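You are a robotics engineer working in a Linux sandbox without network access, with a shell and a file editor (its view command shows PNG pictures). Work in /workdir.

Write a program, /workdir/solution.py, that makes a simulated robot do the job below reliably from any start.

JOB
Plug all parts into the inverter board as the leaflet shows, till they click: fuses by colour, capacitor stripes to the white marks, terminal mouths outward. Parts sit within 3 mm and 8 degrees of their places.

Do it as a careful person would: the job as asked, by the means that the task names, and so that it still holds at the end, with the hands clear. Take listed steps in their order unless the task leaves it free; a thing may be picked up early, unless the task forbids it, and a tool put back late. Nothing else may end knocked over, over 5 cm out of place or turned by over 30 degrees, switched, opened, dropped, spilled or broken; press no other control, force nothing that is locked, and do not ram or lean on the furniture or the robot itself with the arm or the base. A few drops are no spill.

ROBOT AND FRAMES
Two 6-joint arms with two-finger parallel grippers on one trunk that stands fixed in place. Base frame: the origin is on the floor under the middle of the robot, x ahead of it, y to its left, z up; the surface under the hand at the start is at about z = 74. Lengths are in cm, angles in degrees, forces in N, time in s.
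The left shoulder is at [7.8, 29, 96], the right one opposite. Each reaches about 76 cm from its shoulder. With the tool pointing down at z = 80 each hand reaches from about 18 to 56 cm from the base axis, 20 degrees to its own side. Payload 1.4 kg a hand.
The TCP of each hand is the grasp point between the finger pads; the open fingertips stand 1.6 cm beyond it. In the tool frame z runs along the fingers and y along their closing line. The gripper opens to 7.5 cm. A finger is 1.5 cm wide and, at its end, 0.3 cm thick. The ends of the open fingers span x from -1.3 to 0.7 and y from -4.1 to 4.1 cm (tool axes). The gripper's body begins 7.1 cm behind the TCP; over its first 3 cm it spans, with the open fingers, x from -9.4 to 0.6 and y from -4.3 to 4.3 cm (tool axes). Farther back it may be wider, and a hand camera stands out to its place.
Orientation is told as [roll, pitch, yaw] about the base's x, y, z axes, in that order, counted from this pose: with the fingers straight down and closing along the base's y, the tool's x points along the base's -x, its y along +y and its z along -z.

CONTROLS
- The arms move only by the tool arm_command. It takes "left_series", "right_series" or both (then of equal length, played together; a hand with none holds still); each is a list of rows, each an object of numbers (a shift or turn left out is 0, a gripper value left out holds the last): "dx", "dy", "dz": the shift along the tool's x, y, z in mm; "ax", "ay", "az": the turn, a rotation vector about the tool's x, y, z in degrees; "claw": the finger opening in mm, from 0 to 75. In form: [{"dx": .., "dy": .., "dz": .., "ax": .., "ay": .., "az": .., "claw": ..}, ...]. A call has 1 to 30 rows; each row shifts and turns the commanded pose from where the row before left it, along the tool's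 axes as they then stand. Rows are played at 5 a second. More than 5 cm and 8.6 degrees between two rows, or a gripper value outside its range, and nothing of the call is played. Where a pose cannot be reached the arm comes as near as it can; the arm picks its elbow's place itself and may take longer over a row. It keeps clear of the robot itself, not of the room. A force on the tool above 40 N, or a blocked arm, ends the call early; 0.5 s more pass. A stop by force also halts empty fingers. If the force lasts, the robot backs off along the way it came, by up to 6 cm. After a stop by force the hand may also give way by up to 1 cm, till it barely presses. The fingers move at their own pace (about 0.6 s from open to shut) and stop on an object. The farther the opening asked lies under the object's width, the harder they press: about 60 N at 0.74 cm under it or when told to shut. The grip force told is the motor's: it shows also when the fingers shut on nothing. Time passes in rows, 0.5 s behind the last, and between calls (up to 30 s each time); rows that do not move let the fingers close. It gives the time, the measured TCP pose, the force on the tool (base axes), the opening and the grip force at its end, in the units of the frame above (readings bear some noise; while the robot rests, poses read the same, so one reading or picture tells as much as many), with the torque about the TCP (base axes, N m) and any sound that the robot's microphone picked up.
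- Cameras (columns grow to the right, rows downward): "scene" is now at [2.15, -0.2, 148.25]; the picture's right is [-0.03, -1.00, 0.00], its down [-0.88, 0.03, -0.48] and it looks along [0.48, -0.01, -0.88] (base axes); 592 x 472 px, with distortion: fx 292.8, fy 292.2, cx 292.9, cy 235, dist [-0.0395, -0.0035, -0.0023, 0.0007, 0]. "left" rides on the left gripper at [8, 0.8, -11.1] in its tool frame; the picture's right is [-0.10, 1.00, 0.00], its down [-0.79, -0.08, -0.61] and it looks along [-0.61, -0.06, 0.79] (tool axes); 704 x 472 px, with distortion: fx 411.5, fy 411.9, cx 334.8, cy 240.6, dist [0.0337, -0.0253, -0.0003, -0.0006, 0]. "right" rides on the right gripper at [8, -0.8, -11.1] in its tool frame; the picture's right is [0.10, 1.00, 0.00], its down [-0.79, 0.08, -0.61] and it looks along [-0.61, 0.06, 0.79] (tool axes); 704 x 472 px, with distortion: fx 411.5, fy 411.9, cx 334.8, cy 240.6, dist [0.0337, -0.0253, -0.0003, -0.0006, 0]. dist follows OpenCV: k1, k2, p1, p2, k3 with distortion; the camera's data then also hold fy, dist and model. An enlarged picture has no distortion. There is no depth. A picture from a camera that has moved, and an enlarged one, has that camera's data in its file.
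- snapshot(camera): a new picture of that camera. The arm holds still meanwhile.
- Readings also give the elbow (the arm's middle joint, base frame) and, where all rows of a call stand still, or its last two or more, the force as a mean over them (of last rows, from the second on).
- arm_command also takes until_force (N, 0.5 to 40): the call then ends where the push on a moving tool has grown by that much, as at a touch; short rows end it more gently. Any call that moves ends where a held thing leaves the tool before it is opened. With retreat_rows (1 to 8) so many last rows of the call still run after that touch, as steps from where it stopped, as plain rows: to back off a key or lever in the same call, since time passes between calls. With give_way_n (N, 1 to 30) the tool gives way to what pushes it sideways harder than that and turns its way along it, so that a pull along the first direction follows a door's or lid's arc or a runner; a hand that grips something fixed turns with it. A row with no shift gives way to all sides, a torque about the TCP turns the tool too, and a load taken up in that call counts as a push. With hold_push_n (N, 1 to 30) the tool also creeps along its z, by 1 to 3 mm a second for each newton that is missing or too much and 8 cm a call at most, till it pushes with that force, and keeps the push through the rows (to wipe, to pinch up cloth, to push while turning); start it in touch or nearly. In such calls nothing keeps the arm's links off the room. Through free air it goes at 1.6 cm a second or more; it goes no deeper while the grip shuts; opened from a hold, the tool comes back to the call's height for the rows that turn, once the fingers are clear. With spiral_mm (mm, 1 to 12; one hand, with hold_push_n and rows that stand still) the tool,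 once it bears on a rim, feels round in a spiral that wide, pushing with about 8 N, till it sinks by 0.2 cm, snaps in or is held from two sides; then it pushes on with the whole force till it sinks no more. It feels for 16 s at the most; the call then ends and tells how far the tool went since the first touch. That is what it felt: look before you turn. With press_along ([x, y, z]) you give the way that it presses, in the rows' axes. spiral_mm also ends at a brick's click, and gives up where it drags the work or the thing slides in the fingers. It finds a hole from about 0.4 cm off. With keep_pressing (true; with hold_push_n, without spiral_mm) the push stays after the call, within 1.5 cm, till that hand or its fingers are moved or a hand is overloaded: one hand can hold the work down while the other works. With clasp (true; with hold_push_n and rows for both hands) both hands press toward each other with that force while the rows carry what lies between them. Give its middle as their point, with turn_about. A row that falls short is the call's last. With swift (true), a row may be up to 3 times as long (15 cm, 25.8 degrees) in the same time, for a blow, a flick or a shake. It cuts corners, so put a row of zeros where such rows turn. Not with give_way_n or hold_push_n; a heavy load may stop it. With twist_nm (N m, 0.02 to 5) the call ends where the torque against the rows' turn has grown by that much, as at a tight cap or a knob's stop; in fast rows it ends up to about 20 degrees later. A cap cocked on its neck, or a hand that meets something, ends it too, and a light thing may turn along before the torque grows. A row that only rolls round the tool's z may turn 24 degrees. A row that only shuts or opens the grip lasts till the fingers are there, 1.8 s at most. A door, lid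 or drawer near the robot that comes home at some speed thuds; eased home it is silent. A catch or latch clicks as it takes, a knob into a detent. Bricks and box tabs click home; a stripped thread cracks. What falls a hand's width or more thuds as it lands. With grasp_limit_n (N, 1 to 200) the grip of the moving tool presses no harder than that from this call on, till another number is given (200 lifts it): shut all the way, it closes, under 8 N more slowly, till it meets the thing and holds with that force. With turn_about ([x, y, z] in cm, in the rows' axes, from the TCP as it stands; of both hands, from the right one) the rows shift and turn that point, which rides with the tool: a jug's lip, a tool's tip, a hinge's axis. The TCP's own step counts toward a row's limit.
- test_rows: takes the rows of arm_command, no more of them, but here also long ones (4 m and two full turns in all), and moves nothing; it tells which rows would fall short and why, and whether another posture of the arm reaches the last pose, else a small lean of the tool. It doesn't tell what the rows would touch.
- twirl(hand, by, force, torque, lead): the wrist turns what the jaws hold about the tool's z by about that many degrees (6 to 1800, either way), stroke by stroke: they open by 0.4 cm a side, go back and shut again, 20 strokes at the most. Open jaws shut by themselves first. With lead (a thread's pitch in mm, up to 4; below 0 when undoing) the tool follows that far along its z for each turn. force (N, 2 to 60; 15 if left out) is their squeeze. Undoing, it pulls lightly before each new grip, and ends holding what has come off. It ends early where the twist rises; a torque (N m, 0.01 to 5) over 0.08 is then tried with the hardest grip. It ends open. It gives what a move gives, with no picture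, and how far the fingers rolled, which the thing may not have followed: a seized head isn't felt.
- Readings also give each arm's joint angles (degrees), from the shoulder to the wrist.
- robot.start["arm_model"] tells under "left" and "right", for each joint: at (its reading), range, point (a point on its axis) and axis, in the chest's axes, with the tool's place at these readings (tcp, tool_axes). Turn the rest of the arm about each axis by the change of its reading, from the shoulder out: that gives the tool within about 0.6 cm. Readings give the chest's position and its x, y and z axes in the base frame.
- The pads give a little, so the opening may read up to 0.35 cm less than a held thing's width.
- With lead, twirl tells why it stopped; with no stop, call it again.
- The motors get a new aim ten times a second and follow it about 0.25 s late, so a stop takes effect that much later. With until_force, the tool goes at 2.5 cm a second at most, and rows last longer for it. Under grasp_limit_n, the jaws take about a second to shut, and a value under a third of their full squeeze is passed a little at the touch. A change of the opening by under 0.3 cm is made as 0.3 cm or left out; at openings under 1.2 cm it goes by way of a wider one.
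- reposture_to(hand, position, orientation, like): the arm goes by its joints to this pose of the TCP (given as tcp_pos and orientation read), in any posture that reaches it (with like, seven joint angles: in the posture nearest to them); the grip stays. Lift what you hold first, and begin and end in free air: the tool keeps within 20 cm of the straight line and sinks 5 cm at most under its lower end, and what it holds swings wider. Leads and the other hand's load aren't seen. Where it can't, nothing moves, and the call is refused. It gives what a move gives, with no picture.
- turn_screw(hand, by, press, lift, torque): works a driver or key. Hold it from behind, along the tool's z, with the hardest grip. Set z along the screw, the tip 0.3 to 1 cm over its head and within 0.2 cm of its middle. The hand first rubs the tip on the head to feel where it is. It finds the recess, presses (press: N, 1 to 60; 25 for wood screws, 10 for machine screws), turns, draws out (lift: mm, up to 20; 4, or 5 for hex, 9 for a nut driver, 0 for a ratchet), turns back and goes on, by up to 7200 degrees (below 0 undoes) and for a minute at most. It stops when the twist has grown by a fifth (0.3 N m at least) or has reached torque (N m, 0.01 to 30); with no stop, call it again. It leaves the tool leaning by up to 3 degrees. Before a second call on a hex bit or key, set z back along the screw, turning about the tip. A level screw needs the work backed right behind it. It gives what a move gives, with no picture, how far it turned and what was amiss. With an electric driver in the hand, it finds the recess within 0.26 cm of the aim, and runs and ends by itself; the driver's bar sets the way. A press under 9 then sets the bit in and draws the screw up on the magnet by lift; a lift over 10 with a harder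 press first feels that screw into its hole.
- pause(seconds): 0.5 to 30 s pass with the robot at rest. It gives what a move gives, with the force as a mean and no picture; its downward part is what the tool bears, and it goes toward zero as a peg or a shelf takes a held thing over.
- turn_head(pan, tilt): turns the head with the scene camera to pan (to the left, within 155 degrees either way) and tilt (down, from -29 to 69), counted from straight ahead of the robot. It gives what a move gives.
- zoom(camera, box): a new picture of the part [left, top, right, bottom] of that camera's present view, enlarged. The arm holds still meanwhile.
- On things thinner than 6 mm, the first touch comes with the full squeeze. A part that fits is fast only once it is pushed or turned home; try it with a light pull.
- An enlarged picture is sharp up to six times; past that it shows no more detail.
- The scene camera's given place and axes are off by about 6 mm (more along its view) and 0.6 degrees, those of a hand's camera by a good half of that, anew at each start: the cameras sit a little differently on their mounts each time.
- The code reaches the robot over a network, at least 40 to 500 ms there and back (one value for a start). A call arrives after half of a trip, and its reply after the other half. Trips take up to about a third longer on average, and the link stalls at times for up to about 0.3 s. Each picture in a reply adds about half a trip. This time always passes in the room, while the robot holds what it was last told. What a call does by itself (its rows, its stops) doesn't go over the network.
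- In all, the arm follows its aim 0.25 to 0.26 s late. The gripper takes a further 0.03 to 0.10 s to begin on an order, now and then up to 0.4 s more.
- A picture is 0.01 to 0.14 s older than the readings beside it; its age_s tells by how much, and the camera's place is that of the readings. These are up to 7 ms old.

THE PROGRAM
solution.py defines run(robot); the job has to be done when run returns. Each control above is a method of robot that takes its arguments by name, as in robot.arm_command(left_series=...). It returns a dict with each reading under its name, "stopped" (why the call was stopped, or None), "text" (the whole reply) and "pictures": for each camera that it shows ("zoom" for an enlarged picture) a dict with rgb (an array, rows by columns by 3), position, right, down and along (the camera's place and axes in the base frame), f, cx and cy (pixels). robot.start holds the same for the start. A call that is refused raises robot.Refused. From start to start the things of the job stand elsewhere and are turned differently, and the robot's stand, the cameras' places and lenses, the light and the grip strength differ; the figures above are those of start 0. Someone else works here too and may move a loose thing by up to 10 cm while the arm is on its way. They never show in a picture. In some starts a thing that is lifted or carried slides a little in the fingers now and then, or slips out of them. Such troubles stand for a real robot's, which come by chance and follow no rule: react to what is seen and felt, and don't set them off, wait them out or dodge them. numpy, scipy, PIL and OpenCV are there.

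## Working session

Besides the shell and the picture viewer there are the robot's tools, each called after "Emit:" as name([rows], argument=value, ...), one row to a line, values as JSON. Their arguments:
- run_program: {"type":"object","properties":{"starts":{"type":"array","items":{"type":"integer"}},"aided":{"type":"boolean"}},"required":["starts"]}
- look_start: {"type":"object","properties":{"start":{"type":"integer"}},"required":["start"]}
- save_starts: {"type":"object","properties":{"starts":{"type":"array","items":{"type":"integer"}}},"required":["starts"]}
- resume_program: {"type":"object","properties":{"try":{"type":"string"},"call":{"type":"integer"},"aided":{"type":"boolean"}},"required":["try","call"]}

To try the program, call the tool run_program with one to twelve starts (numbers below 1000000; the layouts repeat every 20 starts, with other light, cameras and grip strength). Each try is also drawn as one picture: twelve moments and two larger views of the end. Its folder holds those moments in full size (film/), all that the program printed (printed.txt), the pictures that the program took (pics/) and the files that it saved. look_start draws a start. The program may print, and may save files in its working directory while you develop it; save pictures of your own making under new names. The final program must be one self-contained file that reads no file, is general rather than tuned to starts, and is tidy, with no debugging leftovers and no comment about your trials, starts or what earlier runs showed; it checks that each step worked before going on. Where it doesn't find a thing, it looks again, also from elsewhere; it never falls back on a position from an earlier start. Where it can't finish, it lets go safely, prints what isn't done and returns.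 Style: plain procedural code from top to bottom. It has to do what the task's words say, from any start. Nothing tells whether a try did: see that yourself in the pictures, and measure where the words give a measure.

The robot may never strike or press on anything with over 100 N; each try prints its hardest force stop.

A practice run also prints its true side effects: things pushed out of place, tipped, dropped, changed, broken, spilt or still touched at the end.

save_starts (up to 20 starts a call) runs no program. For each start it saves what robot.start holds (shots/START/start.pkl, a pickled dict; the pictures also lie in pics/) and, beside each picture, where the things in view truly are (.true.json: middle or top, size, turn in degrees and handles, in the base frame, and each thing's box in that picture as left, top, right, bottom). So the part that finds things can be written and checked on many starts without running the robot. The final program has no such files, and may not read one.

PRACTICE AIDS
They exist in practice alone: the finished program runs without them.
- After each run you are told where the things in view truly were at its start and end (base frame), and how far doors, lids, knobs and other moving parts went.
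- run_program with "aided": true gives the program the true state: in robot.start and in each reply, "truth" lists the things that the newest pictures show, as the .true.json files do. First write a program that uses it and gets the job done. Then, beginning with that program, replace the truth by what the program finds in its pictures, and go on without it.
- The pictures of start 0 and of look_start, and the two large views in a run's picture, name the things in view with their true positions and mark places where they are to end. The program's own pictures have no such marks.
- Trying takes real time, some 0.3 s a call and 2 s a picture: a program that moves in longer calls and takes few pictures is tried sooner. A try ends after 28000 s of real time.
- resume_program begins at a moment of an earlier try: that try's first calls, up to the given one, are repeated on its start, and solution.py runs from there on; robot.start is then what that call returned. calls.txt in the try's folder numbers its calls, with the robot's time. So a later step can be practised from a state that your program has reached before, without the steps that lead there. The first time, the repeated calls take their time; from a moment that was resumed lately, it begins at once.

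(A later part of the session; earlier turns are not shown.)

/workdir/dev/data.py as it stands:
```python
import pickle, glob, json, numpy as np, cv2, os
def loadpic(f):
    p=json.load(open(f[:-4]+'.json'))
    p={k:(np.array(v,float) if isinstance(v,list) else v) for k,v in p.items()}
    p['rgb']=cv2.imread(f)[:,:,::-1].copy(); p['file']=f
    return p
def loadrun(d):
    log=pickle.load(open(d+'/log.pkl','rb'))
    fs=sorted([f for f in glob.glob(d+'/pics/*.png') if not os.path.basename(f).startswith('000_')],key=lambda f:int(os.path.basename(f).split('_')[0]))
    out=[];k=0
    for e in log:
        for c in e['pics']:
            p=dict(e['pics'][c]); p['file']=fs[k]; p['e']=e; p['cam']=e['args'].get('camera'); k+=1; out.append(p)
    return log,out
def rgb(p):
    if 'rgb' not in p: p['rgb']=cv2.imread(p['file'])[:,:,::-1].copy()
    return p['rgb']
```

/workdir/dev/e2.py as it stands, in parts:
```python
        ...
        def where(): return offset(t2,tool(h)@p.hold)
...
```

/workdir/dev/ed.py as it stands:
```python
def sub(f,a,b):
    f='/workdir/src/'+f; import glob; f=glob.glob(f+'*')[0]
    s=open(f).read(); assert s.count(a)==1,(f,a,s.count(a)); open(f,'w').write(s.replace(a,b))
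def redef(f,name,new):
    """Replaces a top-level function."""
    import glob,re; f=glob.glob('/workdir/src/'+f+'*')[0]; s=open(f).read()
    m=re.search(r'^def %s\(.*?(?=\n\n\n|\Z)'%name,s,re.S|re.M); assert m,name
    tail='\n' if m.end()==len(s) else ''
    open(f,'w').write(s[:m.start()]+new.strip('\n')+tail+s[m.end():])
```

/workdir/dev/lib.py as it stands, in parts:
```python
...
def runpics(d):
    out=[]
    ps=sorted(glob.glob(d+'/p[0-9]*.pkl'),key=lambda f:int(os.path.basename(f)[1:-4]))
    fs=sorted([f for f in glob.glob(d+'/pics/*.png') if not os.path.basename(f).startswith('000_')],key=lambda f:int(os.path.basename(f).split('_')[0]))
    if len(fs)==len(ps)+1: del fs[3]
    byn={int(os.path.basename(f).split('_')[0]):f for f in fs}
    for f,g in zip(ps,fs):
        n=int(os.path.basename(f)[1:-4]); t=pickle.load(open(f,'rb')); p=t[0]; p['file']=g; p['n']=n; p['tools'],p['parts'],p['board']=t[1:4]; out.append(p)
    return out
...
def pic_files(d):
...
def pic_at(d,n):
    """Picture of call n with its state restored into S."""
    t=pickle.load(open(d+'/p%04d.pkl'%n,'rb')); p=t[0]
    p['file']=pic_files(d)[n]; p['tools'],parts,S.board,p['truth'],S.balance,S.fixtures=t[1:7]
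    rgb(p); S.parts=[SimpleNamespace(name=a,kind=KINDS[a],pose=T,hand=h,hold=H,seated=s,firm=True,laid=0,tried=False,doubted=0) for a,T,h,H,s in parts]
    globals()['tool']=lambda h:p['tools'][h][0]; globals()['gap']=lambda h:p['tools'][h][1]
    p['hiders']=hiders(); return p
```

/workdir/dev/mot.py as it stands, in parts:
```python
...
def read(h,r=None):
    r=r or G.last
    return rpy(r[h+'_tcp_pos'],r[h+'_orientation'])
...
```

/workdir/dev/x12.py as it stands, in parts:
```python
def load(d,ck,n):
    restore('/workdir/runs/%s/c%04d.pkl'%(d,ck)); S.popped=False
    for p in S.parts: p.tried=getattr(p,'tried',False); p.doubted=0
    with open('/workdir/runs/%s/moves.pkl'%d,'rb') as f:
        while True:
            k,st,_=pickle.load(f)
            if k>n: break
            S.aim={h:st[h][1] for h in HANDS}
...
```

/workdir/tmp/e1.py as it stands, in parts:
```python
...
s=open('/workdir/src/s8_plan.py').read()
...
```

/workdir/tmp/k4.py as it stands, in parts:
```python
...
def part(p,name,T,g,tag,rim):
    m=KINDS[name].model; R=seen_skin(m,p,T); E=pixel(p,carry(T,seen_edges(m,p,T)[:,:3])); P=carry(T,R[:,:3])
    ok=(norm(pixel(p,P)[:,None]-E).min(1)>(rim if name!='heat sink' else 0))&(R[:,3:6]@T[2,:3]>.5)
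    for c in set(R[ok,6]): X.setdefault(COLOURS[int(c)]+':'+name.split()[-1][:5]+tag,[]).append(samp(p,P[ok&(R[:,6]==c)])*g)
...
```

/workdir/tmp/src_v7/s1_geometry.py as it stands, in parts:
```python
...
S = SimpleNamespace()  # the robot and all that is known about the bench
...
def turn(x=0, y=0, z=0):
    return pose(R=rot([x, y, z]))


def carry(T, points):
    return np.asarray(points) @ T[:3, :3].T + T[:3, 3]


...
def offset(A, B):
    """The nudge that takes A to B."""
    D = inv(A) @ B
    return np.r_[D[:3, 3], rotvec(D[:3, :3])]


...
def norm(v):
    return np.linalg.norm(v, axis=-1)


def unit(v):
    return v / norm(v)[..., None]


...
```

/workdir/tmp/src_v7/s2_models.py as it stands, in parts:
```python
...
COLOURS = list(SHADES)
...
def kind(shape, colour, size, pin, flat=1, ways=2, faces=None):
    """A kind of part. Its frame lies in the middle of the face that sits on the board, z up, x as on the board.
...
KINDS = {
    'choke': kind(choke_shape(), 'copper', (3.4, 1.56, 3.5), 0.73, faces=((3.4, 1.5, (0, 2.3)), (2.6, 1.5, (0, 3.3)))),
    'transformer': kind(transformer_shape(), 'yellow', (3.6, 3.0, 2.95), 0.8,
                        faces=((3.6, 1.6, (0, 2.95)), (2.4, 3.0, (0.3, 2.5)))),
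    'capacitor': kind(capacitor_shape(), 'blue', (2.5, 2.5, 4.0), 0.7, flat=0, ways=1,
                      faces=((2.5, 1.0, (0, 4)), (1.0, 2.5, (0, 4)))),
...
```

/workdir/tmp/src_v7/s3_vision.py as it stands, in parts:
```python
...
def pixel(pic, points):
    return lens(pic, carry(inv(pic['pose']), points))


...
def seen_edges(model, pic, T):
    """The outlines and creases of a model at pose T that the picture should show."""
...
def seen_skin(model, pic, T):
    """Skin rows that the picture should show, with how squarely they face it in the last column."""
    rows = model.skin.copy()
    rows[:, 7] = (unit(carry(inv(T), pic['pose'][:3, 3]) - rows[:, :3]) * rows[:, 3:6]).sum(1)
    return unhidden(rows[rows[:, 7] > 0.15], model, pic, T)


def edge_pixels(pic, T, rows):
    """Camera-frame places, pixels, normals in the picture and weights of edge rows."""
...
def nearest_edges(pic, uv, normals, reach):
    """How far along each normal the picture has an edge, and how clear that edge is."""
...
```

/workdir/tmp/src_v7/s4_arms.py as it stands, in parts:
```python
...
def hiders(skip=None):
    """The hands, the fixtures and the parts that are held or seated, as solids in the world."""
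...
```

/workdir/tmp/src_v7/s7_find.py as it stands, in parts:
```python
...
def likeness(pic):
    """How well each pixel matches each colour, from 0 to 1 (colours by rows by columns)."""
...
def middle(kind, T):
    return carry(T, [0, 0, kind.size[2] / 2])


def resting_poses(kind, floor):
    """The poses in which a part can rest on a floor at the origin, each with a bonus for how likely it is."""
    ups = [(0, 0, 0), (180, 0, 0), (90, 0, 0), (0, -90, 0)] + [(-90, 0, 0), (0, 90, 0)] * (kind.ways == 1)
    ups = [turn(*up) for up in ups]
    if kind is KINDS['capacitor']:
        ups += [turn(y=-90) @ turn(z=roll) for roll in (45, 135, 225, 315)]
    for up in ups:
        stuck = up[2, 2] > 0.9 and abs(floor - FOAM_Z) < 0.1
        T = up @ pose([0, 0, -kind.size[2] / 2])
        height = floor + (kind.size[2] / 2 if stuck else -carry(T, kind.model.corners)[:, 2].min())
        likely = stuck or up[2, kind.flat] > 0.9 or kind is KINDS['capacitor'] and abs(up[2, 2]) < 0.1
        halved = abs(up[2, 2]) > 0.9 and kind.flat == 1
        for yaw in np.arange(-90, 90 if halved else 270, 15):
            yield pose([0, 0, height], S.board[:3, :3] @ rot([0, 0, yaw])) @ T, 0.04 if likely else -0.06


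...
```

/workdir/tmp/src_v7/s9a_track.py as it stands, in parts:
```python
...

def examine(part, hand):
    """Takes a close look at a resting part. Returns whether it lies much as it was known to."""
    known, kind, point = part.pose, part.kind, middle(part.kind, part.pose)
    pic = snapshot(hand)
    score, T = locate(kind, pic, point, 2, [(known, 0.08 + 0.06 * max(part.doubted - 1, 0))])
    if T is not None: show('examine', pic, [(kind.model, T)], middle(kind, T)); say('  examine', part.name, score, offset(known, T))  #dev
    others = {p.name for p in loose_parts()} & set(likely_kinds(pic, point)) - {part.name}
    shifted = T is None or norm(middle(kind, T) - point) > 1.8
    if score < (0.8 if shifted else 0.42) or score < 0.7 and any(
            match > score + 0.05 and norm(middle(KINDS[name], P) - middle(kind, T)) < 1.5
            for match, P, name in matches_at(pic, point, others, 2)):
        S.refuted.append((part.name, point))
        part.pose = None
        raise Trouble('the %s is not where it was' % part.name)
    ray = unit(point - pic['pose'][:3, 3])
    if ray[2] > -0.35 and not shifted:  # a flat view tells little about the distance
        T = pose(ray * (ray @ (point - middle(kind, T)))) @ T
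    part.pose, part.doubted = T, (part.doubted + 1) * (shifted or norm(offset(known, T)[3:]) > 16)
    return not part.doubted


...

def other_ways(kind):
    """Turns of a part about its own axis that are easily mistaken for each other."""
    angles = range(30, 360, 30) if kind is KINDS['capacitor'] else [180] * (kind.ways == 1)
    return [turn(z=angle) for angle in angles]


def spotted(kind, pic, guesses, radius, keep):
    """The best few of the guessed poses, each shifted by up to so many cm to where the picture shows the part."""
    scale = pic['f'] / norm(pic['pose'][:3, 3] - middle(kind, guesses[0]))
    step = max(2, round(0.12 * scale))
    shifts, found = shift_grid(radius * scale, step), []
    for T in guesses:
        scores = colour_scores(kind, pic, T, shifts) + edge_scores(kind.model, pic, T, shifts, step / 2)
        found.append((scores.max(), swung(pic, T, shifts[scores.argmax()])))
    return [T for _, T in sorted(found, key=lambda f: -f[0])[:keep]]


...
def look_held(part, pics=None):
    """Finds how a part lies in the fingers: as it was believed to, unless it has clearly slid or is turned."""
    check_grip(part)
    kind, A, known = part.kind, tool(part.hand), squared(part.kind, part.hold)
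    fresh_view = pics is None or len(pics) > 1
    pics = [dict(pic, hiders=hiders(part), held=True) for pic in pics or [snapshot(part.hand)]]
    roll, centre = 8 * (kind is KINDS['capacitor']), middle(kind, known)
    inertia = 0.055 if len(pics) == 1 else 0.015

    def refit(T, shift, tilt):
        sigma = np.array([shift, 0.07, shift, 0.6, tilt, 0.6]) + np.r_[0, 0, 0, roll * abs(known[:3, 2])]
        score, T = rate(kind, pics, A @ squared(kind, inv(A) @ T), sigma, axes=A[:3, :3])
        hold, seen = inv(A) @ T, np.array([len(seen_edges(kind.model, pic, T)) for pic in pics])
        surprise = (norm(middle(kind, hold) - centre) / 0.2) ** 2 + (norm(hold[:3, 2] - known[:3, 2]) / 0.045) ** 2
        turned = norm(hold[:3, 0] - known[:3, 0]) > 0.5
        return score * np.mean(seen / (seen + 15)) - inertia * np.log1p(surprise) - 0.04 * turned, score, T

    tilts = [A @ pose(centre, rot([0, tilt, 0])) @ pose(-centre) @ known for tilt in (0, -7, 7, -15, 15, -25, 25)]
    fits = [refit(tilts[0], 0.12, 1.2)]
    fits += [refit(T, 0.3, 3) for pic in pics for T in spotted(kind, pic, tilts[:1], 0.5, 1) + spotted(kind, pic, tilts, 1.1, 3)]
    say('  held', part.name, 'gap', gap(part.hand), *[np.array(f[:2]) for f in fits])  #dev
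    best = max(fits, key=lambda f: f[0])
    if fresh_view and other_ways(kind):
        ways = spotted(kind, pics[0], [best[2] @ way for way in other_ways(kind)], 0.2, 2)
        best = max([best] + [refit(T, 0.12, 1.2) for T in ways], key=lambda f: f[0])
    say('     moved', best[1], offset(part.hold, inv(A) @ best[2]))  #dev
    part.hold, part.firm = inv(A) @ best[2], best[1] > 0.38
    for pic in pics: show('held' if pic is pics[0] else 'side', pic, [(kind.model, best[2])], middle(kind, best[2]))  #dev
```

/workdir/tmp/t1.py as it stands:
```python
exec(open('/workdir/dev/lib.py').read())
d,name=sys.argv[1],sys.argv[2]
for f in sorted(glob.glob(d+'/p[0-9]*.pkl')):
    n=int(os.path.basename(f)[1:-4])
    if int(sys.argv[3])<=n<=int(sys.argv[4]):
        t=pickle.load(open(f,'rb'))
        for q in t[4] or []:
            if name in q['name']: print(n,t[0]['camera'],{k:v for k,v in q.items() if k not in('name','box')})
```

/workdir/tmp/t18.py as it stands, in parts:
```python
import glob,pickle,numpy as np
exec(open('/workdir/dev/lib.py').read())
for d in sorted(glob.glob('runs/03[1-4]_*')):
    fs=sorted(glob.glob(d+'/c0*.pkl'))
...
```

```bash
cd /workdir; f() { awk -v a=$2 -v b=$3 '{n=substr($1,2)+0; if(n>=a&&n<=b) print}' runs/$1/out.txt | grep -v " held \|every row\|found \|moved\|steered\|half way" | cut -c1-150; }; f 034_start26 245 415
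```

```text
[246 499s]  PRESS 12 place [-.13 .14 .70 .70 -.54 .39] F=[-1 -1 16] False
[251 506s]  ABOVE 1 aim [0.05 -.06] place [0.21 -.30 1.25 -1.03 -.06 1.27] seat [-.04 .09 .00 .03 .14 .12] lean 24.14 watched True
[257 518s]  LAND place [0.02 -.16 .53 -.97 .20 1.37] pin 0.70 F=[-4 -4  8]
[260 520s]  PRESS 12 place [-.05 -.10 .69 -.40 .09 1.29] F=[ 3  1 18] False
[265 527s]  ABOVE 2 aim [0.11 -.02] place [0.08 -.03 1.63 -.72 -.03 .39] seat [-.01 .04 -.02 -.12 .16 .08] lean 24.79 watched True
[268 534s]  LAND place [0.04 -.15 .56 -1.34 .05 .63] pin 0.70 F=[0 0 7]
[271 536s]  PRESS 12 place [-.10 -.16 .70 -.12 .26 -.76] F=[ 2  0 17] False
[276 543s]  ABOVE 3 aim [0.17 .04] place [0.06 -.06 1.52 -.96 -.19 1.66] seat [0.04 .09 -.03 -.14 .19 -.07] lean 24.64 watched True
[279 550s]  LAND place [0.12 -.09 .61 -1.13 -.62 1.62] pin 0.70 F=[-6 -4  7]
[282 552s]  PRESS 12 place [0.13 -.04 .70 -.61 -.83 2.15] F=[-2 -2 16] False
[287 559s]  ABOVE 4 aim [0.09 .10] place [0.04 .11 1.55 -.43 .46 -.62] seat [0.02 .08 .01 -.02 .05 .06] lean 25.50 watched True
[294 571s]  LAND place [0.02 .04 .52 -.90 .37 -.55] pin 0.70 F=[-7 -4  6]
[297 573s]  PRESS 12 place [-.01 .09 .70 .14 .18 -1.31] F=[ 2  1 18] False
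[302 580s]  ABOVE 5 aim [0.09 .04] place [0.01 .09 1.55 -.82 -.26 .71] seat [0.04 .10 -.01 -.03 .05 .01] lean 25.07 watched True
[310 593s]  LAND place [0.12 .07 .51 -1.05 -.71 .51] pin 0.70 F=[-3 -3  6]
[313 595s]  PRESS 12 place [0.08 .18 .70 .19 -1.24 .77] F=[-1 -2 16] False
[318 602s]  ABOVE 6 aim [0.06 -.03] place [0.01 .08 1.74 -.26 .58 -.37] seat [-.02 .07 -.01 -.04 .04 .08] lean 25.58 watched True
[326 615s]  LAND place [0.06 -.05 .56 -.94 .24 -.33] pin 0.70 F=[-5 -3  6]
[329 617s]  PRESS 12 place [-.03 .03 .70 .40 .22 -.63] F=[ 3  2 18] False
[334 624s]  ABOVE 7 aim [0.12 -.08] place [0.20 -.32 1.11 -.65 -.80 .03] seat [0.11 .13 .02 -.23 .19 .12] lean 24.82 watched True
[336 629s]  LAND place [0.00 -.15 .55 -.41 -.75 .09] pin 0.70 F=[-3 -2  7]
[339 631s]  PRESS 12 place [0.03 .03 .69 .54 -.30 -.73] F=[ 1  0 16] False
[344 638s]  ABOVE 8 aim [0.12 -.15] place [0.27 -.22 1.60 -1.04 .00 .56] seat [-.03 .07 -.01 -.06 .07 .10] lean 25.03 watched True
[349 647s]  LAND place [0.12 -.11 .53 -1.35 .48 .58] pin 0.70 F=[-1 -1  8]
[352 649s]  PRESS 12 place [0.01 -.12 .69 -.24 .26 .54] F=[ 2  0 18] False
[354 654s] TROUBLE the capacitor does not find its holes
[355 656s]   lay at [34 -13 77] up [0.00 .00 1.00] lean 25.41
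[361 673s] FETCH capacitor left cost 2.53 at [34 -13 77] lean 20.00 w 2.50
[365 685s]   examine capacitor 0.64 [-2.67 1.28 .89 108 -48 91]
[365 685s] TROUBLE the capacitor is not where it was
[374 695s]   survey done; missing set()
[374 695s] FETCH capacitor right cost 6.58 at [34 -11 75] lean 15.90 w 2.50
[376 706s]   examine capacitor 0.99 [0.00 .02 .05 .73 -.73 -.27]
[378 711s]   close_in [-.18 .04 -.04 .02 -.24 .28] F=[-3 -1  2]
[379 713s]   gripped 2.34 of 2.50
[381 715s] OPTIONS capacitor right direct 16.53 handover None limit 16.53
[381 715s]   lay at [29 -6.00 75] up [0.00 -1.00 .00] lean 23.36
[385 731s] FETCH capacitor right cost 6.41 at [29 -6.00 75] lean 10.00 w 2.50
[387 738s]   examine capacitor 1.14 [-.07 .03 -.05 .19 .19 3.45]
[390 746s]   close_in [0.05 -.10 .06 -.10 -.08 .28] F=[0 0 2]
[391 747s]   gripped 2.34 of 2.50
[393 750s] OPTIONS capacitor right direct 19.53 handover 6.28 limit 19.53
[398 760s]   taker sees 0.86 [-.02 .14 .16 .18 .34 .22] q [21 21 117 32 59 98] [48 12 160 -57 97 103] rooms [0.42 .44 .44 .54]
[401 766s]   close_in [-.17 -.06 .09 -.09 -.12 .04] F=[-3  2  4]
[407 775s] OPTIONS capacitor left direct 3.61 handover None limit 19.53
[408 782s]   side views 84 [0.71 .77 .81]
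[413 794s]  ABOVE 0 aim [-.00 -.00] place [-.14 .17 1.46 .48 .03 .83] seat [-.03 -.03 -.06 -.12 .03 -.15] lean 30.37 watched True
```

```bash
cd /workdir; export OMP_NUM_THREADS=1; python3 tmp/t1.py runs/034_start26 capac 190 360 | grep -v "77.9\]" | awk '{print $1,$2,$4,$5,$6,$12,$14}' | awk 'NR%3==0' | head -40;  f() { awk -v a=$2 -v b=$3 '{n=substr($1,2)+0; if(n>=a&&n<=b) print}' runs/$1/out.txt | grep -v "every row\|found \|steered\|half way" | cut -c1-170; }; f 034_start26 205 247; ls runs/034_start26/o02[234]*
```

```text
209 left [35.4, -7.9, 85.3], 158.0, 75,
222 right [35.2, -0.9, 85.9], 124.0, 56,
232 right [52.7, 0.6, 78.6], 40.0, 1,
245 right [52.8, 0.6, 78.6], 42.0, 1,
251 left [52.4, 0.2, 79.1], 41.0, 1,
264 right [52.7, 0.4, 79.5], 40.0, 1,
271 left [52.6, 0.5, 78.6], 40.0, 1,
281 right [52.7, 0.3, 78.5], 41.0, 0,
287 left [52.8, 0.4, 79.4], 39.0, 1,
301 right [52.8, 0.5, 79.4], 40.0, 1,
313 left [52.9, 0.4, 78.5], 40.0, 1,
328 right [52.7, 0.5, 78.6], 39.0, 1,
334 left [52.4, 0.3, 79.0], 39.0, 0,
343 right [52.5, 0.1, 79.5], 40.0, 0,
352 left [52.6, 0.4, 78.6], 40.0, 1,
[205 419s]   gripped 2.34 of 2.50
[207 421s]   held capacitor gap 2.34 [0.71 .87] [0.71 .87] [0.71 .87] [0.53 .77] [0.59 .85]
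[207 421s]      moved 0.87 [0.04 -.03 .03 -1.67 .51 -2.40]
[207 421s] OPTIONS capacitor left direct 13.53 handover 6.54 limit 13.53
[209 427s]   held capacitor gap 2.34 [0.67 .81] [0.66 .81] [0.66 .81] [0.50 .72] [0.55 .81]
[209 427s]      moved 0.90 [-.03 -.03 -.01 -1.83 -1.81 -123]
[209 427s] OPTIONS capacitor left direct 13.53 handover 6.32 limit 13.53
[211 431s]   held capacitor gap 2.34 [0.67 .76] [0.67 .77] [0.67 .77] [0.76 .97] [0.35 .60]
[211 431s]      moved 0.97 [-.06 .22 -.05 3.27 1.13 -6.10]
[214 438s]   taker sees 0.45 [-.07 .20 -.19 -.05 -.32 .11] q [34 13 138 -22 51 -48] [20 16 158 -63 30 -41] rooms [0.66 .66 .63 .63]
[216 442s]   close_in [0.14 -.09 -.04 -.02 -.34 .04] F=[-3 -3  5]
[217 444s]   taken 2.34 of 2.50 F=[-2 -3  3] giver moved [-.03 .05 -.04]
[222 453s]   held capacitor gap 2.34 [0.70 .79] [0.71 .87] [0.66 .83] [0.71 .87] [0.44 .68]
[222 453s]      moved 0.87 [0.15 -.31 .09 -1.09 -1.30 -1.90]
[222 453s] OPTIONS capacitor right direct 2.37 handover None limit 13.53
[225 461s]   held capacitor gap 2.34 [0.88 .98] [0.87 .98] [0.87 .98] [0.88 1.03] [0.57 .82]
[225 461s]      moved 1.03 [0.00 -.04 -.05 -3.11 -.22 1.83]
[225 461s]  ABOVE 0 aim [-.00 -.00] place [-.06 .02 1.87 -2.56 .01 1.88] seat [-.03 .09 .02 -.01 .07 .15] lean 22.70 watched False
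[228 466s]   held capacitor gap 2.34 [0.93 1.03] [0.93 1.04] [0.93 1.04] [0.71 .89] [0.74 .91]
[228 466s]      moved 1.04 [-.02 .03 -.01 .49 .36 -1.30]
[228 466s]  ABOVE 1 aim [-.00 -.00] place [-.11 .02 1.57 .65 .53 -1.16] seat [-.03 .06 -.02 -.11 .18 .17] lean 25.07 watched False
[230 470s]  LAND place [-.18 -.10 .60 .33 .23 -1.03] pin 0.70 F=[-6 -3  8]
[232 472s]   held capacitor gap 2.34 [0.93 1.04] [0.93 1.04] [0.93 1.04] [0.70 .88] [0.72 .89]
[232 472s]      moved 1.04 [0.00 .02 -.01 .11 -.14 -.05]
[232 472s]  PRESS 12 place [-.07 -.07 .77 .62 .07 -1.19] F=[ 3  2 17] False
[234 476s] OPTIONS capacitor right direct 2.61 handover None limit 13.53
[235 478s]   side views 58 [0.77 .92 .97]
[240 491s]   held capacitor gap 2.34 [0.81 .89] [0.81 .89] [0.81 .89] [0.81 .89] [0.70 .79] [0.81 .89] [0.81 .89] [0.60 .72] [0.80 .89]
[240 491s]      moved 0.89 [-.00 .00 -.03 -.88 -.76 1.07]
[240 491s]  ABOVE 0 aim [-.00 -.00] place [0.02 -.04 1.55 -.33 -.92 .81] seat [-.09 .05 -.03 -.18 .29 .18] lean 24.62 watched True
[243 497s]  LAND place [-.19 .03 .56 -.41 -.77 .98] pin 0.70 F=[-3 -2  8]
[246 499s]   held capacitor gap 2.34 [0.83 .91] [0.83 .92] [0.83 .92] [0.71 .80] [0.77 .86] [0.83 .92] [0.83 .92] [0.54 .65] [0.77 .86]
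[246 499s]      moved 0.92 [0.00 .06 -.00 .82 -.02 -.55]
[246 499s]  PRESS 12 place [-.13 .14 .70 .70 -.54 .39] F=[-1 -1 16] False
runs/034_start26/o0222_held.jpg
runs/034_start26/o0225_held.jpg
runs/034_start26/o0228_held.jpg
runs/034_start26/o0232_held.jpg
runs/034_start26/o0240_held.jpg
runs/034_start26/o0240_side.jpg
runs/034_start26/o0246_held.jpg
runs/034_start26/o0246_side.jpg
```

```bash
cd /workdir; export OMP_NUM_THREADS=1; cat > tmp/t19.py <<'E'
import cv2,numpy as np,glob
fs=[glob.glob('runs/034_start26/o%s*.jpg'%n)[0] for n in ('0207','0209','0211','0222','0228','0240_held','0240_side','0246_side')]
ims=[cv2.resize(cv2.imread(f),(330,330)) for f in fs]
cv2.imwrite('tmp/m.png',np.vstack([np.hstack(ims[:4]),np.hstack(ims[4:])]))
E
rm -f tmp/m.png; python3 tmp/t19.py
```

```text
(no output)
```

View /workdir/tmp/m.png

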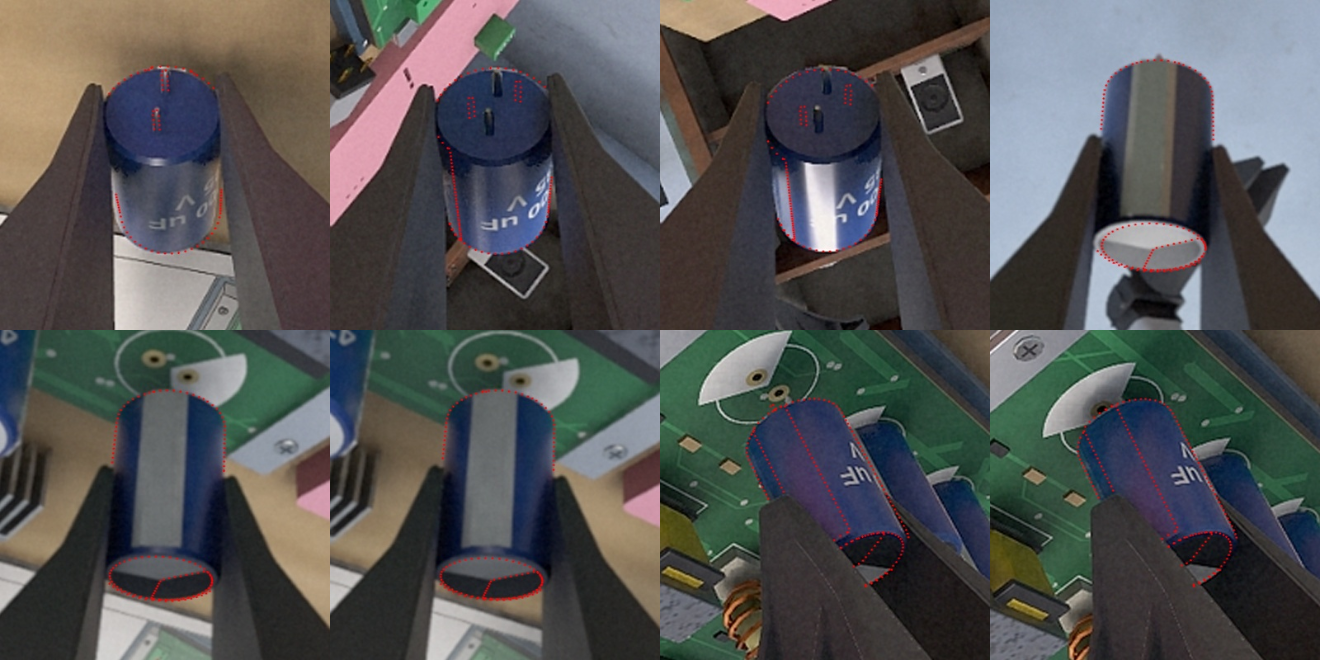

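```bash
cd /workdir; sed -n 40,199p src/s3_vision.py; sed -n 125,139p src/s7_find.py
```

```text
def sight(pic, uv):
    """The direction in the world in which a pixel looks."""
    d = np.array([0., 0, 1])
    for _ in range(5):
        d[:2] += (uv - lens(pic, d)) / pic['f']
    return pic['pose'][:3, :3] @ unit(d)


def ground(pic, uv, z):
    """The point at height z that a pixel shows."""
    d = sight(pic, uv)
    return pic['pose'][:3, 3] + d * (z - pic['pose'][2, 3]) / min(d[2], -0.05)


def in_frame(pic, points, rim=3):
    uv = pixel(pic, points)
    return ((uv > rim) & (uv < np.array(pic['rgb'].shape[1::-1]) - 1 - rim)).all(-1)


def unhidden(rows, model, pic, T):
    rows = rows[in_frame(pic, carry(T, rows[:, :3]))]
    eye = carry(inv(T), pic['pose'][:3, 3])
    rows = rows[~hidden(rows[:, :3], eye, model.solids)]
    return rows[~hidden(carry(T, rows[:, :3]), pic['pose'][:3, 3], pic['hiders'])]


def seen_edges(model, pic, T):
    """The outlines and creases of a model at pose T that the picture should show."""
    rows = model.edges
    view = unit(carry(inv(T), pic['pose'][:3, 3]) - rows[:, :3])
    a, b = (view * rows[:, 6:9]).sum(1), (view * rows[:, 9:12]).sum(1)
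    crease = ((rows[:, 6:9] * rows[:, 9:12]).sum(1) < 0.6) & (a > 0.06) & (b > 0.06)
    if 'held' in pic:  # creases hardly show in the shade of the fingers
        rows = np.c_[rows[:, :12], rows[:, 12] * np.where(crease, 0.4, 1)]
    return unhidden(rows[((a > 0) != (b > 0)) | crease], model, pic, T)


def seen_skin(model, pic, T):
    """Skin rows that the picture should show, with how squarely they face it in the last column."""
    rows = model.skin.copy()
    rows[:, 7] = (unit(carry(inv(T), pic['pose'][:3, 3]) - rows[:, :3]) * rows[:, 3:6]).sum(1)
    return unhidden(rows[rows[:, 7] > 0.15], model, pic, T)


def edge_pixels(pic, T, rows):
    """Camera-frame places, pixels, normals in the picture and weights of edge rows."""
    T = inv(pic['pose']) @ T
    C = carry(T, rows[:, :3])
    uv = lens(pic, C)
    along = lens(pic, C + 0.01 * rows[:, 3:6] @ T[:3, :3].T) - uv
    length = norm(along) + 1e-9
    weight = np.minimum(1, length * C[:, 2] / pic['f'] / 0.007) * rows[:, 12]
    return C, uv, along[:, ::-1] * [-1, 1] / length[:, None], weight


def log_colours(pic):
    if 'log' not in pic:
        pic['log'] = np.log(cv2.GaussianBlur(pic['rgb'].astype(np.float32), (0, 0), 0.7) + 25)
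    return pic['log']


def nearest_edges(pic, uv, normals, reach):
    """How far along each normal the picture has an edge, and how clear that edge is."""
    d = np.arange(-np.ceil(2 * reach) - 2, np.ceil(2 * reach) + 2.1, 0.5)
    places = (uv[:, None] + d[:, None] * normals[:, None]).astype(np.float32)
    aside = (normals[:, None, ::-1] * [1.2, -1.2]).astype(np.float32)
    profile = np.exp(sum(cv2.remap(log_colours(pic), places + s * aside, None, cv2.INTER_LINEAR,
                                   borderMode=cv2.BORDER_REPLICATE) for s in (-1, 0, 1)) / 3)
    slope, d = norm(profile[:, 3:] - profile[:, :-3]) / 1.5, (d[3:] + d[:-3]) / 2
    clear = slope / (slope + 0.025 * (profile[:, 3:] + profile[:, :-3]).mean(2))
    clear[:, 1:-1] *= (slope[:, 1:-1] >= slope[:, :-2]) & (slope[:, 1:-1] > slope[:, 2:])
    k = (clear * np.exp(-0.5 * (d / reach) ** 2))[:, 1:-1].argmax(1) + 1
    i = np.arange(len(k))
    a, b, c = slope[i, k - 1], slope[i, k], slope[i, k + 1]
    return d[k] + 0.25 * np.clip((a - c) / (a - 2 * b + c - 1e-6), -1, 1), clear[i, k] ** 2


def fit(model, pics, T, sigma, prior=None, frame=np.eye(4), reaches=(4, 3, 2, 1.5, 1.2, 1.2)):
    """Moves a model from pose T onto the edges in the pictures.

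    sigma: how far it may stray from the prior pose, as a nudge of the given frame of the model.
    Returns the pose, the information matrix of that nudge and the share of edges that match.
    """
    prior = T if prior is None else prior
    stiffness = np.diag(1 / np.square(sigma))
    for n, reach in enumerate(reaches):
        if n % 2 == 0:
            views = [(pic, rows) for pic in pics for rows in [seen_edges(model, pic, T)] if len(rows) > 9]
        if not views:
            return T, np.zeros((6, 6)), 0.
        table = []
        for pic, rows in views:
            C, uv, normals, weight = edge_pixels(pic, T, rows)
            F = inv(pic['pose']) @ T @ frame
            g = pic['f'] / C[:, 2:] * np.c_[normals, -(normals * C[:, :2]).sum(1) / C[:, 2]]
            table.append(np.column_stack([g @ F[:3, :3], np.radians(np.cross(C - F[:3, 3], g)) @ F[:3, :3],
                                          *nearest_edges(pic, uv, normals, reach), weight]))
        table = np.vstack(table)
        J, (miss, clear, weight) = table[:, :6], table[:, 6:].T
        pull, step = stiffness @ offset(prior @ frame, T @ frame), np.zeros(6)
        for width in (1, 0.6, 0.45, 0.45):
            w = weight * clear / (1 + ((miss - J @ step) / (reach * width)) ** 2) ** 2 * 0.6 / reach ** 2
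            information = J.T @ (J * w[:, None])
            step = np.linalg.solve(information + stiffness, J.T @ (w * miss) - pull)
        T = nudge(T @ frame, step) @ inv(frame)
    return T, information, (weight * clear * np.exp(-0.5 * ((miss - J @ step) / 0.9) ** 2)).sum() / weight.sum()


def edge_field(pic, blur):
    """The direction (as a doubled angle) and clearness of the edges at each pixel."""
    if ('field', blur) not in pic:
        gx, gy = (cv2.Sobel(log_colours(pic), -1, *order, scale=1 / 8) for order in ((1, 0), (0, 1)))
        xx, yy, xy = (gx * gx).sum(2), (gy * gy).sum(2), (gx * gy).sum(2)
        field = np.dstack([xx - yy, 2 * xy]) / (xx + yy + 0.005)[..., None]
        pic['field', blur] = cv2.GaussianBlur(field, (0, 0), blur).reshape(-1, 2) * np.float32(np.hypot(1, blur / 1.2))
    return pic['field', blur]


def shift_grid(radius, step):
    line = np.arange(-(radius // step), radius // step + 1) * step
    grid = np.stack(np.meshgrid(line, line), -1).reshape(-1, 2)
    return grid[norm(grid) <= radius + 0.5].astype(int)


def shifted_pixels(pic, uv, shifts):
    height, width = pic['rgb'].shape[:2]
    u, v = np.rint(uv).astype(int).T[:, :, None]
    return np.clip(v + shifts[:, 1], 0, height - 1) * width + np.clip(u + shifts[:, 0], 0, width - 1)


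def edge_scores(model, pic, T, shifts, blur):
    """How well the model's edges lie on the picture's, for each shift in pixels."""
    rows = seen_edges(model, pic, T)
    if len(rows) < 10:
        return np.zeros(len(shifts))
    _, uv, normals, weight = edge_pixels(pic, T, rows[::len(rows) // 300 + 1])
    field, i = edge_field(pic, blur), shifted_pixels(pic, uv, shifts)
    x, y = normals.T
    return ((weight * (x * x - y * y)) @ field[i, 0] + (weight * 2 * x * y) @ field[i, 1]) / weight.sum()


def swung(pic, T, shift):
    """Pose T, swung about the camera so that it appears shifted by so many pixels."""
    middle, eye = np.array(pic['rgb'].shape[1::-1]) / 2, pic['pose'][:3, 3]
    swing = rot(np.degrees(np.cross(sight(pic, middle), sight(pic, middle + shift))))
    return pose(eye - swing @ eye, swing) @ T


def search(model, pic, guesses, radius, sigma, keep=2):
    """Looks for a large model round several guessed poses and fits the best of them."""
    shifts, found = shift_grid(radius, 4), []
    for T in guesses:
        scores = edge_scores(model, pic, T, shifts, 2.5)
        found.append((scores.max(), swung(pic, T, shifts[scores.argmax()])))
    fits = []
    for _, T in sorted(found, key=lambda f: -f[0])[:keep]:
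        T = fit(model, [pic], T, sigma, reaches=(8, 8, 6, 5, 4, 3))[0]
        fits.append(fit(model, [pic], T, sigma, reaches=(3, 2, 2, 1.5, 1.2, 1.2)))
    return max(fits, key=lambda f: f[2])
        for _, bonus, T in sorted(found, key=lambda f: -f[0])[:5]:
            score, T = rate(kind, [pic], T, [0.6, 0.6, 0.15, 6, 6, 12])
            fits.append((score + bonus - unlikely(kind, pic, T), T))
        return fits

    floors = {round(floor_at(ground(pic, uv, z) + shift), 1) for z in (75, 77) for shift in box(3, 3, (0,))}
    fits = best_fits(known, *[resting_poses(kind, floor) for floor in floors])
    if known and all(score < 0.8 for score, _ in fits):
        fits += best_fits(*[leaning_poses(kind, T) for _, T in fits])
    return max([(0, None)] + fits, key=lambda f: f[0])


# ---------------------------------------------------------------- surveying the bench
# The plan is a view from above, with x along its rows and y along its columns.
```

```bash
cd /workdir; export OMP_NUM_THREADS=1; cat > tmp/t20.py <<'E'
exec(open('/workdir/dev/lib.py').read())
out=[]
for d in sorted(glob.glob('runs/03[1-4]_*')):
    fs=pic_files(d); ns=sorted(int(os.path.basename(f)[1:-4]) for f in glob.glob(d+'/p[0-9]*.pkl'))
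    shown={int(os.path.basename(f)[1:5]):f for f in glob.glob(d+'/o*_held.jpg')}
    st={n:pickle.load(open(d+'/p%04d.pkl'%n,'rb')) for n in ns}
    for n in sorted(shown):
        i=ns.index(n) if n in ns else None
        if i is None or i+1>=len(ns): continue
        held=[(j,q) for j,q in enumerate(st[n][2]) if q[2] and q[0]=='capacitor']
        if not held: continue
        j,q=held[0]; m=n if st[n][0]['camera']==q[2] else ns[i-1]
        nxt=st[ns[i+1]][2][j]
        if m not in fs or st[m][0]['camera']!=q[2]: continue
        hold=nxt[3] if nxt[2]==q[2] or nxt[2] is None else None
        if hold is None: continue
        p=pic_at(d,m); part=S.parts[j]; p['hiders']=hiders(part); p['held']=True; T=p['tools'][q[2]][0]@hold
        uv=pixel(p,middle(part.kind,T))
        out.append(dict(d=d,n=n,j=j,T=T,before=p['tools'][q[2]][0]@q[3],bal=S.balance,pic={k:v for k,v in p.items() if k not in('tools','truth')}))
print(len(out)); pickle.dump(out,open('/tmp/caps.pkl','wb'))
E
python3 tmp/t20.py; ls -la /tmp/caps.pkl
```

```text
306
-rw-r--r-- 1 agent agent 307652630 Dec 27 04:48 /tmp/caps.pkl
```

```bash
cd /workdir; export OMP_NUM_THREADS=1; cat > tmp/t21.py <<'E'
exec(open('/workdir/dev/lib.py').read())
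D=pickle.load(open('/tmp/caps.pkl','rb')); kind=KINDS['capacitor']
ROLLS=np.arange(-180,180,5)
def evidence(pic,T):
    rows=seen_edges(kind.model,pic,T)
    r=norm(rows[:,:2]); z=rows[:,2]
    pin=z<-0.05; mark=(z>3.95)&(r<0.98); stripe=(r>1.26)&(abs(rows[:,5])>0.9)&(abs(abs(rows[:,1])-0.49)<0.02)
    _,uv,normals,weight=edge_pixels(pic,T,rows); weight=weight/rows[:,12]
    if not len(rows): return np.zeros(3)
    miss,clear=nearest_edges(pic,uv,normals,2)
    view=unit(carry(inv(T),pic['pose'][:3,3])-rows[:,:3]); facing=(view[:,:2]*unit(rows[:,:2]+1e-6)).sum(1)
    e=weight*clear*np.exp(-.5*(miss/2)**2)
    return np.array([[e[k]@w,weight[k]@w] for k,w in ((pin,np.ones(pin.sum())),(mark,np.ones(mark.sum())),(stripe,np.clip((facing[stripe]-.25)/.3,0,1)))])
def colour(pic,T):
    sk=seen_skin(kind.model,pic,T); like=likeness(pic)
    u,v=np.rint(pixel(pic,carry(T,sk[:,:3]))).astype(int).T
    side=(abs(sk[:,5])<.3)&(sk[:,6]==COLOURS.index('white'))
    b=like[COLOURS.index('blue'),v,u]
    return np.array([(sk[:,7]*(1-b))[side].sum(),sk[side,7].sum()])
R=[]
for c in D:
    S.balance=c['bal']; p=dict(c['pic'])
    E=np.array([np.vstack([evidence(p,c['T']@turn(z=a)).reshape(-1,2) if evidence(p,c['T']@turn(z=a)).ndim==2 else np.zeros((3,2)),colour(p,c['T']@turn(z=a))]) for a in ROLLS[::2]])
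    R.append((c['d'],c['n'],E,offset(c['before'],c['T'])[5]))
pickle.dump(R,open('/tmp/capR.pkl','wb'))
E
time python3 tmp/t21.py; cat > tmp/t22.py <<'E'
import pickle,numpy as np
np.set_printoptions(precision=2,suppress=True,linewidth=200)
R=pickle.load(open('/tmp/capR.pkl','rb')); A=np.arange(-180,180,10)
bad=lambda d,n:'034_start26' in d and 209<=n<=355
good=np.array([E for d,n,E,_ in R if not bad(d,n)])
for k,name in enumerate(('pin','mark','stripe','colour')):
    at=good[:,18,k]; far=good[:,(abs(A)>35)&(abs(A)<145),k].reshape(-1,2)
    q=lambda x:np.percentile(x[x[:,1]>1.5,0]/x[x[:,1]>1.5,1],[5,25,50,75,95])
    print(name,'true',q(at),'n',(at[:,1]>1.5).sum(),np.median(at[at[:,1]>1.5,1]).round(1),'wrong',q(far),np.median(far[far[:,1]>1.5,1]).round(1))
print('jumps',[(d[5:],n,round(j)) for d,n,E,j in R if abs(j)>15])
E
python3 tmp/t22.py
```

```text
pin true [0.24 0.44 0.5  0.63 0.76] n 66 3.0 wrong [0.04 0.1  0.21 0.39 0.6 ] 4.0
mark true [0.78 0.83 0.85 0.86 0.88] n 266 14.0 wrong [0.07 0.12 0.16 0.28 0.48] 14.0
stripe true [0.58 0.74 0.77 0.79 0.81] n 59 30.9 wrong [0.11 0.19 0.25 0.3  0.44] 25.5
colour true [0.82 1.   1.   1.   1.  ] n 61 10.3 wrong [0.02 0.15 0.37 0.73 0.98] 11.7
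jumps [('031_start1', 212, 26), ('031_start1', 239, -133), ('031_start3', 202, -53), ('031_start3', 204, -179), ('031_start3', 216, -174), ('031_start7', 195, 177), ('031_start7', 207, -175), ('033_start25', 263, -95), ('033_start28', 349, 26), ('033_start29', 216, 22), ('034_start26', 209, -123), ('034_start26', 381, -174)]
real	2m7.603s
user	2m0.045s
sys	0m6.992s
```

```bash
cd /workdir; export OMP_NUM_THREADS=1; cat > tmp/t22.py <<'E'
import pickle,numpy as np
np.set_printoptions(precision=1,suppress=True,linewidth=200)
R=pickle.load(open('/tmp/capR.pkl','rb')); A=np.arange(-180,180,10); M=[]
for d,n,E,j in R:
    ev=(E[:,:3,0]-E[:,:3,1]*[.4,.5,.5]); s=ev@[1,1,1]
    near=s[abs(A)<=10].max(); k=np.where(abs(A)>10,s,-99).argmax(); M.append(near-s[k])
    if s[k]>near+.3 or abs(j)>15: print(d[5:],n,'jump',round(j),'best',A[k],'margin %.1f'%(s[k]-near),'best',ev[k],'now',ev[18])
print(np.percentile(M,[5,10,25,50,75]))
E
python3 tmp/t22.py
```

```text
031_start1 212 jump 26 best -40 margin 0.6 best [7. 0. 0.] now [2. 0. 0.]
031_start1 227 jump -2 best -130 margin 2.9 best [-0.5  3.8  0. ] now [0.3 0.1 0. ]
031_start1 229 jump 0 best -130 margin 4.2 best [0.7 4.  0. ] now [0.3 0.2 0. ]
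031_start1 239 jump -133 best -130 margin -5.0 best [ 0.  -0.2  0. ] now [0.  4.8 0. ]
031_start3 202 jump -53 best 20 margin -0.4 best [0.7 0.  0. ] now [1.1 0.  0. ]
031_start3 204 jump -179 best -180 margin 3.2 best [1.1 0.  0. ] now [ 1.1  0.  -5.1]
031_start3 206 jump 1 best -180 margin 4.3 best [3. 0. 0.] now [ 3.   0.  -4.3]
031_start3 216 jump -174 best 130 margin -8.7 best [ 0.  -0.2  0. ] now [0.  4.7 3.8]
031_start7 193 jump -1 best -40 margin 2.0 best [0.5 0.  0. ] now [-2.8  0.   0. ]
031_start7 195 jump 177 best 140 margin 3.2 best [4.5 0.  0. ] now [-0.5  0.   0. ]
031_start7 197 jump 0 best 160 margin 1.2 best [2.5 0.  0. ] now [-0.1  0.   0. ]
031_start7 207 jump -175 best -40 margin 9.8 best [0.4 1.5 8.9] now [ 0.  -1.7  2.6]
033_start25 249 jump 0 best 90 margin 3.4 best [0.8 0.  0. ] now [-2.6  0.   0. ]
033_start25 251 jump 0 best -90 margin 2.1 best [0.8 0.  0. ] now [-1.3  0.   0. ]
033_start25 263 jump -95 best 130 margin -5.6 best [ 0.  -1.2  0. ] now [0.  4.4 0. ]
033_start28 349 jump 26 best -20 margin -3.8 best [-0.1  2.2  0. ] now [1.3 4.6 0. ]
033_start29 216 jump 22 best 110 margin 0.6 best [-0.1  0.   0.8] now [0. 0. 0.]
034_start26 209 jump -123 best 120 margin 10.3 best [4.9 0.  0. ] now [-5.4  0.  -0.8]
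034_start26 211 jump -6 best 120 margin 5.4 best [1.7 0.  0. ] now [-4.5  0.   0.8]
034_start26 225 jump 2 best 130 margin 20.3 best [ 0.5  4.1 16.9] now [0.3 0.9 0. ]
034_start26 228 jump -1 best 130 margin 17.9 best [ 0.6  4.2 14.1] now [0.1 0.9 0. ]
034_start26 232 jump 0 best 130 margin 17.2 best [ 0.   4.2 13.9] now [0.  0.9 0. ]
034_start26 240 jump 1 best 130 margin 19.7 best [ 0.4  4.  16.2] now [-0.1  0.8  0. ]
034_start26 246 jump -1 best 130 margin 20.0 best [ 0.   4.1 16.8] now [0.  0.8 0. ]
034_start26 251 jump 1 best 130 margin 20.9 best [-0.3  4.1 17.7] now [-0.2  0.8  0. ]
034_start26 260 jump 0 best 130 margin 18.2 best [ 0.   4.1 14.9] now [0.  0.8 0. ]
034_start26 265 jump 1 best 130 margin 20.3 best [-0.2  4.1 16.9] now [-0.2  0.6  0. ]
034_start26 271 jump -1 best 130 margin 18.7 best [ 0.   4.2 15.6] now [0. 1. 0.]
034_start26 276 jump 2 best 130 margin 20.2 best [ 0.2  4.1 16.9] now [-0.1  1.   0. ]
034_start26 282 jump 1 best 130 margin 12.5 best [0.  3.8 9.3] now [0.  0.7 0. ]
034_start26 287 jump 0 best 130 margin 19.6 best [ 0.   4.2 16.4] now [-0.1  1.1  0. ]
034_start26 297 jump -1 best 130 margin 18.1 best [ 0.   4.1 14.9] now [0.  0.9 0. ]
034_start26 302 jump 1 best 130 margin 20.2 best [-0.2  4.1 16.9] now [-0.1  0.7  0. ]
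034_start26 313 jump 0 best 130 margin 16.8 best [ 0.   4.  13.6] now [0.  0.8 0. ]
034_start26 318 jump 0 best 130 margin 20.8 best [ 0.3  4.2 17. ] now [-0.2  0.9  0. ]
034_start26 329 jump 0 best 130 margin 15.8 best [ 0.   4.  12.6] now [0.  0.8 0. ]
034_start26 334 jump 0 best 130 margin 19.3 best [-0.3  4.  16.4] now [0.  0.8 0. ]
034_start26 339 jump -1 best 130 margin 19.9 best [ 0.   4.1 16.6] now [0.  0.8 0. ]
034_start26 344 jump 1 best 130 margin 19.8 best [-0.2  4.  16.7] now [-0.1  0.9  0. ]
034_start26 352 jump 0 best 130 margin 15.8 best [ 0.   4.1 12.7] now [0.  0.9 0. ]
034_start26 381 jump -174 best 170 margin -1.9 best [4.8 0.  0. ] now [4.7 0.  2. ]
[-17.7  -2.1   4.9   5.5   6.1]
```

```bash
cd /workdir; export OMP_NUM_THREADS=1; cat > tmp/e5.py <<'E'
import sys; sys.path.insert(0,'/workdir/dev')
from ed import *
sub('s9a','''def examine(part, hand):''','''def markings(pic, T):
    """How strongly a picture speaks for a capacitor's pins, mark and stripe lying as in pose T."""
    rows = seen_edges(KINDS['capacitor'].model, pic, T)
    if len(rows) < 10:
        return 0
    radius, view = norm(rows[:, :2]), unit(carry(inv(T), pic['pose'][:3, 3]) - rows[:, :3])
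    stripe = (radius > 1.26) * abs(rows[:, 5]) * np.clip((view * rows[:, :3])[:, :2].sum(1) / 0.38 - 0.8, 0, 1)
    _, uv, normals, weight = edge_pixels(pic, T, rows)
    miss, clear = nearest_edges(pic, uv, normals, 2)
    return (((radius < 0.98) + stripe) * weight / rows[:, 12]) @ (clear * np.exp(-miss ** 2 / 8) - 0.46)


def true_roll(kind, pics, T):
    """By how much a part is turned about its own axis from pose T. Only a capacitor's outline leaves that open."""
    rolls = range(-170, 181, 10) if kind is KINDS['capacitor'] else [0]
    roll = max(rolls, key=lambda roll: sum(markings(pic, T @ turn(z=roll)) for pic in pics)
               - (abs(roll) > 10) * (1.5 + abs(roll) / 300))
    return roll * (abs(roll) > 10)


def examine(part, hand):''')
sub('s9a','''    ray = unit(point - pic['pose'][:3, 3])
''','''    T, ray = T @ turn(z=true_roll(kind, [pic], T)), unit(point - pic['pose'][:3, 3])
''')
s=open('/workdir/src/s9a_track.py').read()
a=s.index('def other_ways'); b=s.index('def spotted')
s=s[:a]+s[b:]
open('/workdir/src/s9a_track.py','w').write(s)
sub('s9a','''    if fresh_view and other_ways(kind):
        ways = spotted(kind, pics[0], [best[2] @ way for way in other_ways(kind)], 0.2, 2)
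        best = max([best] + [refit(T, 0.12, 1.2) for T in ways], key=lambda f: f[0])
''','''    if kind is KINDS['capacitor']:
        angle = true_roll(pics, best[2])
        best = refit(best[2] @ turn(z=angle), 0.12, 1.2) if angle else best
    elif fresh_view and kind.ways == 1:
        turned = spotted(kind, pics[0], [best[2] @ turn(z=180)], 0.2, 1)[0]
        best = max(best, refit(turned, 0.12, 1.2), key=lambda f: f[0])
''')
redef('s9a','true_roll','''def true_roll(pics, T):
    """By how much a capacitor is turned about its own axis from pose T, if that is clear and more than a little."""
    roll = max(range(-170, 181, 10), key=lambda roll: sum(markings(pic, T @ turn(z=roll)) for pic in pics)
               - (abs(roll) > 10) * (1.5 + abs(roll) / 300))
    return roll * (abs(roll) > 10)
''')
sub('s9a','''    T, ray = T @ turn(z=true_roll(kind, [pic], T)), unit(point - pic['pose'][:3, 3])
''','''    if kind is KINDS['capacitor']:
        T = T @ turn(z=true_roll([pic], T))
    ray = unit(point - pic['pose'][:3, 3])
''')
E
python3 tmp/e5.py; cat > tmp/t23.py <<'E'
exec(open('/workdir/dev/lib.py').read())
D=pickle.load(open('/tmp/caps.pkl','rb'))
for c in D:
    S.balance=c['bal']; r=true_roll([dict(c['pic'])],c['T'])
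    if r and not('start26' in c['d'] and c['n']>240): print('held',c['d'][5:],c['n'],r)
del D
cnt=0
for d in sorted(glob.glob('runs/03[1-4]_*')):
    fs=pic_files(d); ns=sorted(int(os.path.basename(f)[1:-4]) for f in glob.glob(d+'/p[0-9]*.pkl'))
    for l in open(d+'/out.txt'):
        if 'examine capacitor' in l:
            n=int(l[1:].split()[0])
            if n not in fs: continue
            a=pickle.load(open(d+'/p%04d.pkl'%n,'rb'))[2]; b=pickle.load(open(d+'/p%04d.pkl'%ns[ns.index(n)+1],'rb'))[2]
            js=[j for j in range(14) if a[j][0]=='capacitor' and a[j][1] is not None and b[j][1] is not None and abs(a[j][1]-b[j][1]).max()>1e-6]
            if len(js)!=1: continue
            p=pic_at(d,n); T=b[js[0]][1]; r=true_roll([p],T); cnt+=1
            if r: print('examine',d[5:],n,r,'%.1f'%(markings(p,T@turn(z=r))-markings(p,T)))
print(cnt)
E
time python3 tmp/t23.py
```

```text
held 031_start1 227 -130
held 031_start1 229 -130
held 031_start3 204 180
held 031_start3 206 180
held 031_start7 193 -40
held 031_start7 195 140
held 031_start7 207 -40
held 033_start25 249 90
held 033_start25 251 -90
held 034_start26 209 120
held 034_start26 211 120
held 034_start26 225 130
held 034_start26 228 130
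held 034_start26 232 130
held 034_start26 240 130
examine 031_start1 220 -130 3.5
examine 031_start1 222 -130 4.1
examine 031_start3 195 -50 9.8
examine 031_start7 188 -30 3.9
examine 032_start19 192 -100 5.8
examine 033_start15 252 -110 5.5
examine 033_start25 239 -70 3.1
examine 033_start25 243 -90 7.0
examine 034_start26 376 -170 3.9
92
real	0m53.861s
user	0m51.008s
sys	0m1.643s
```

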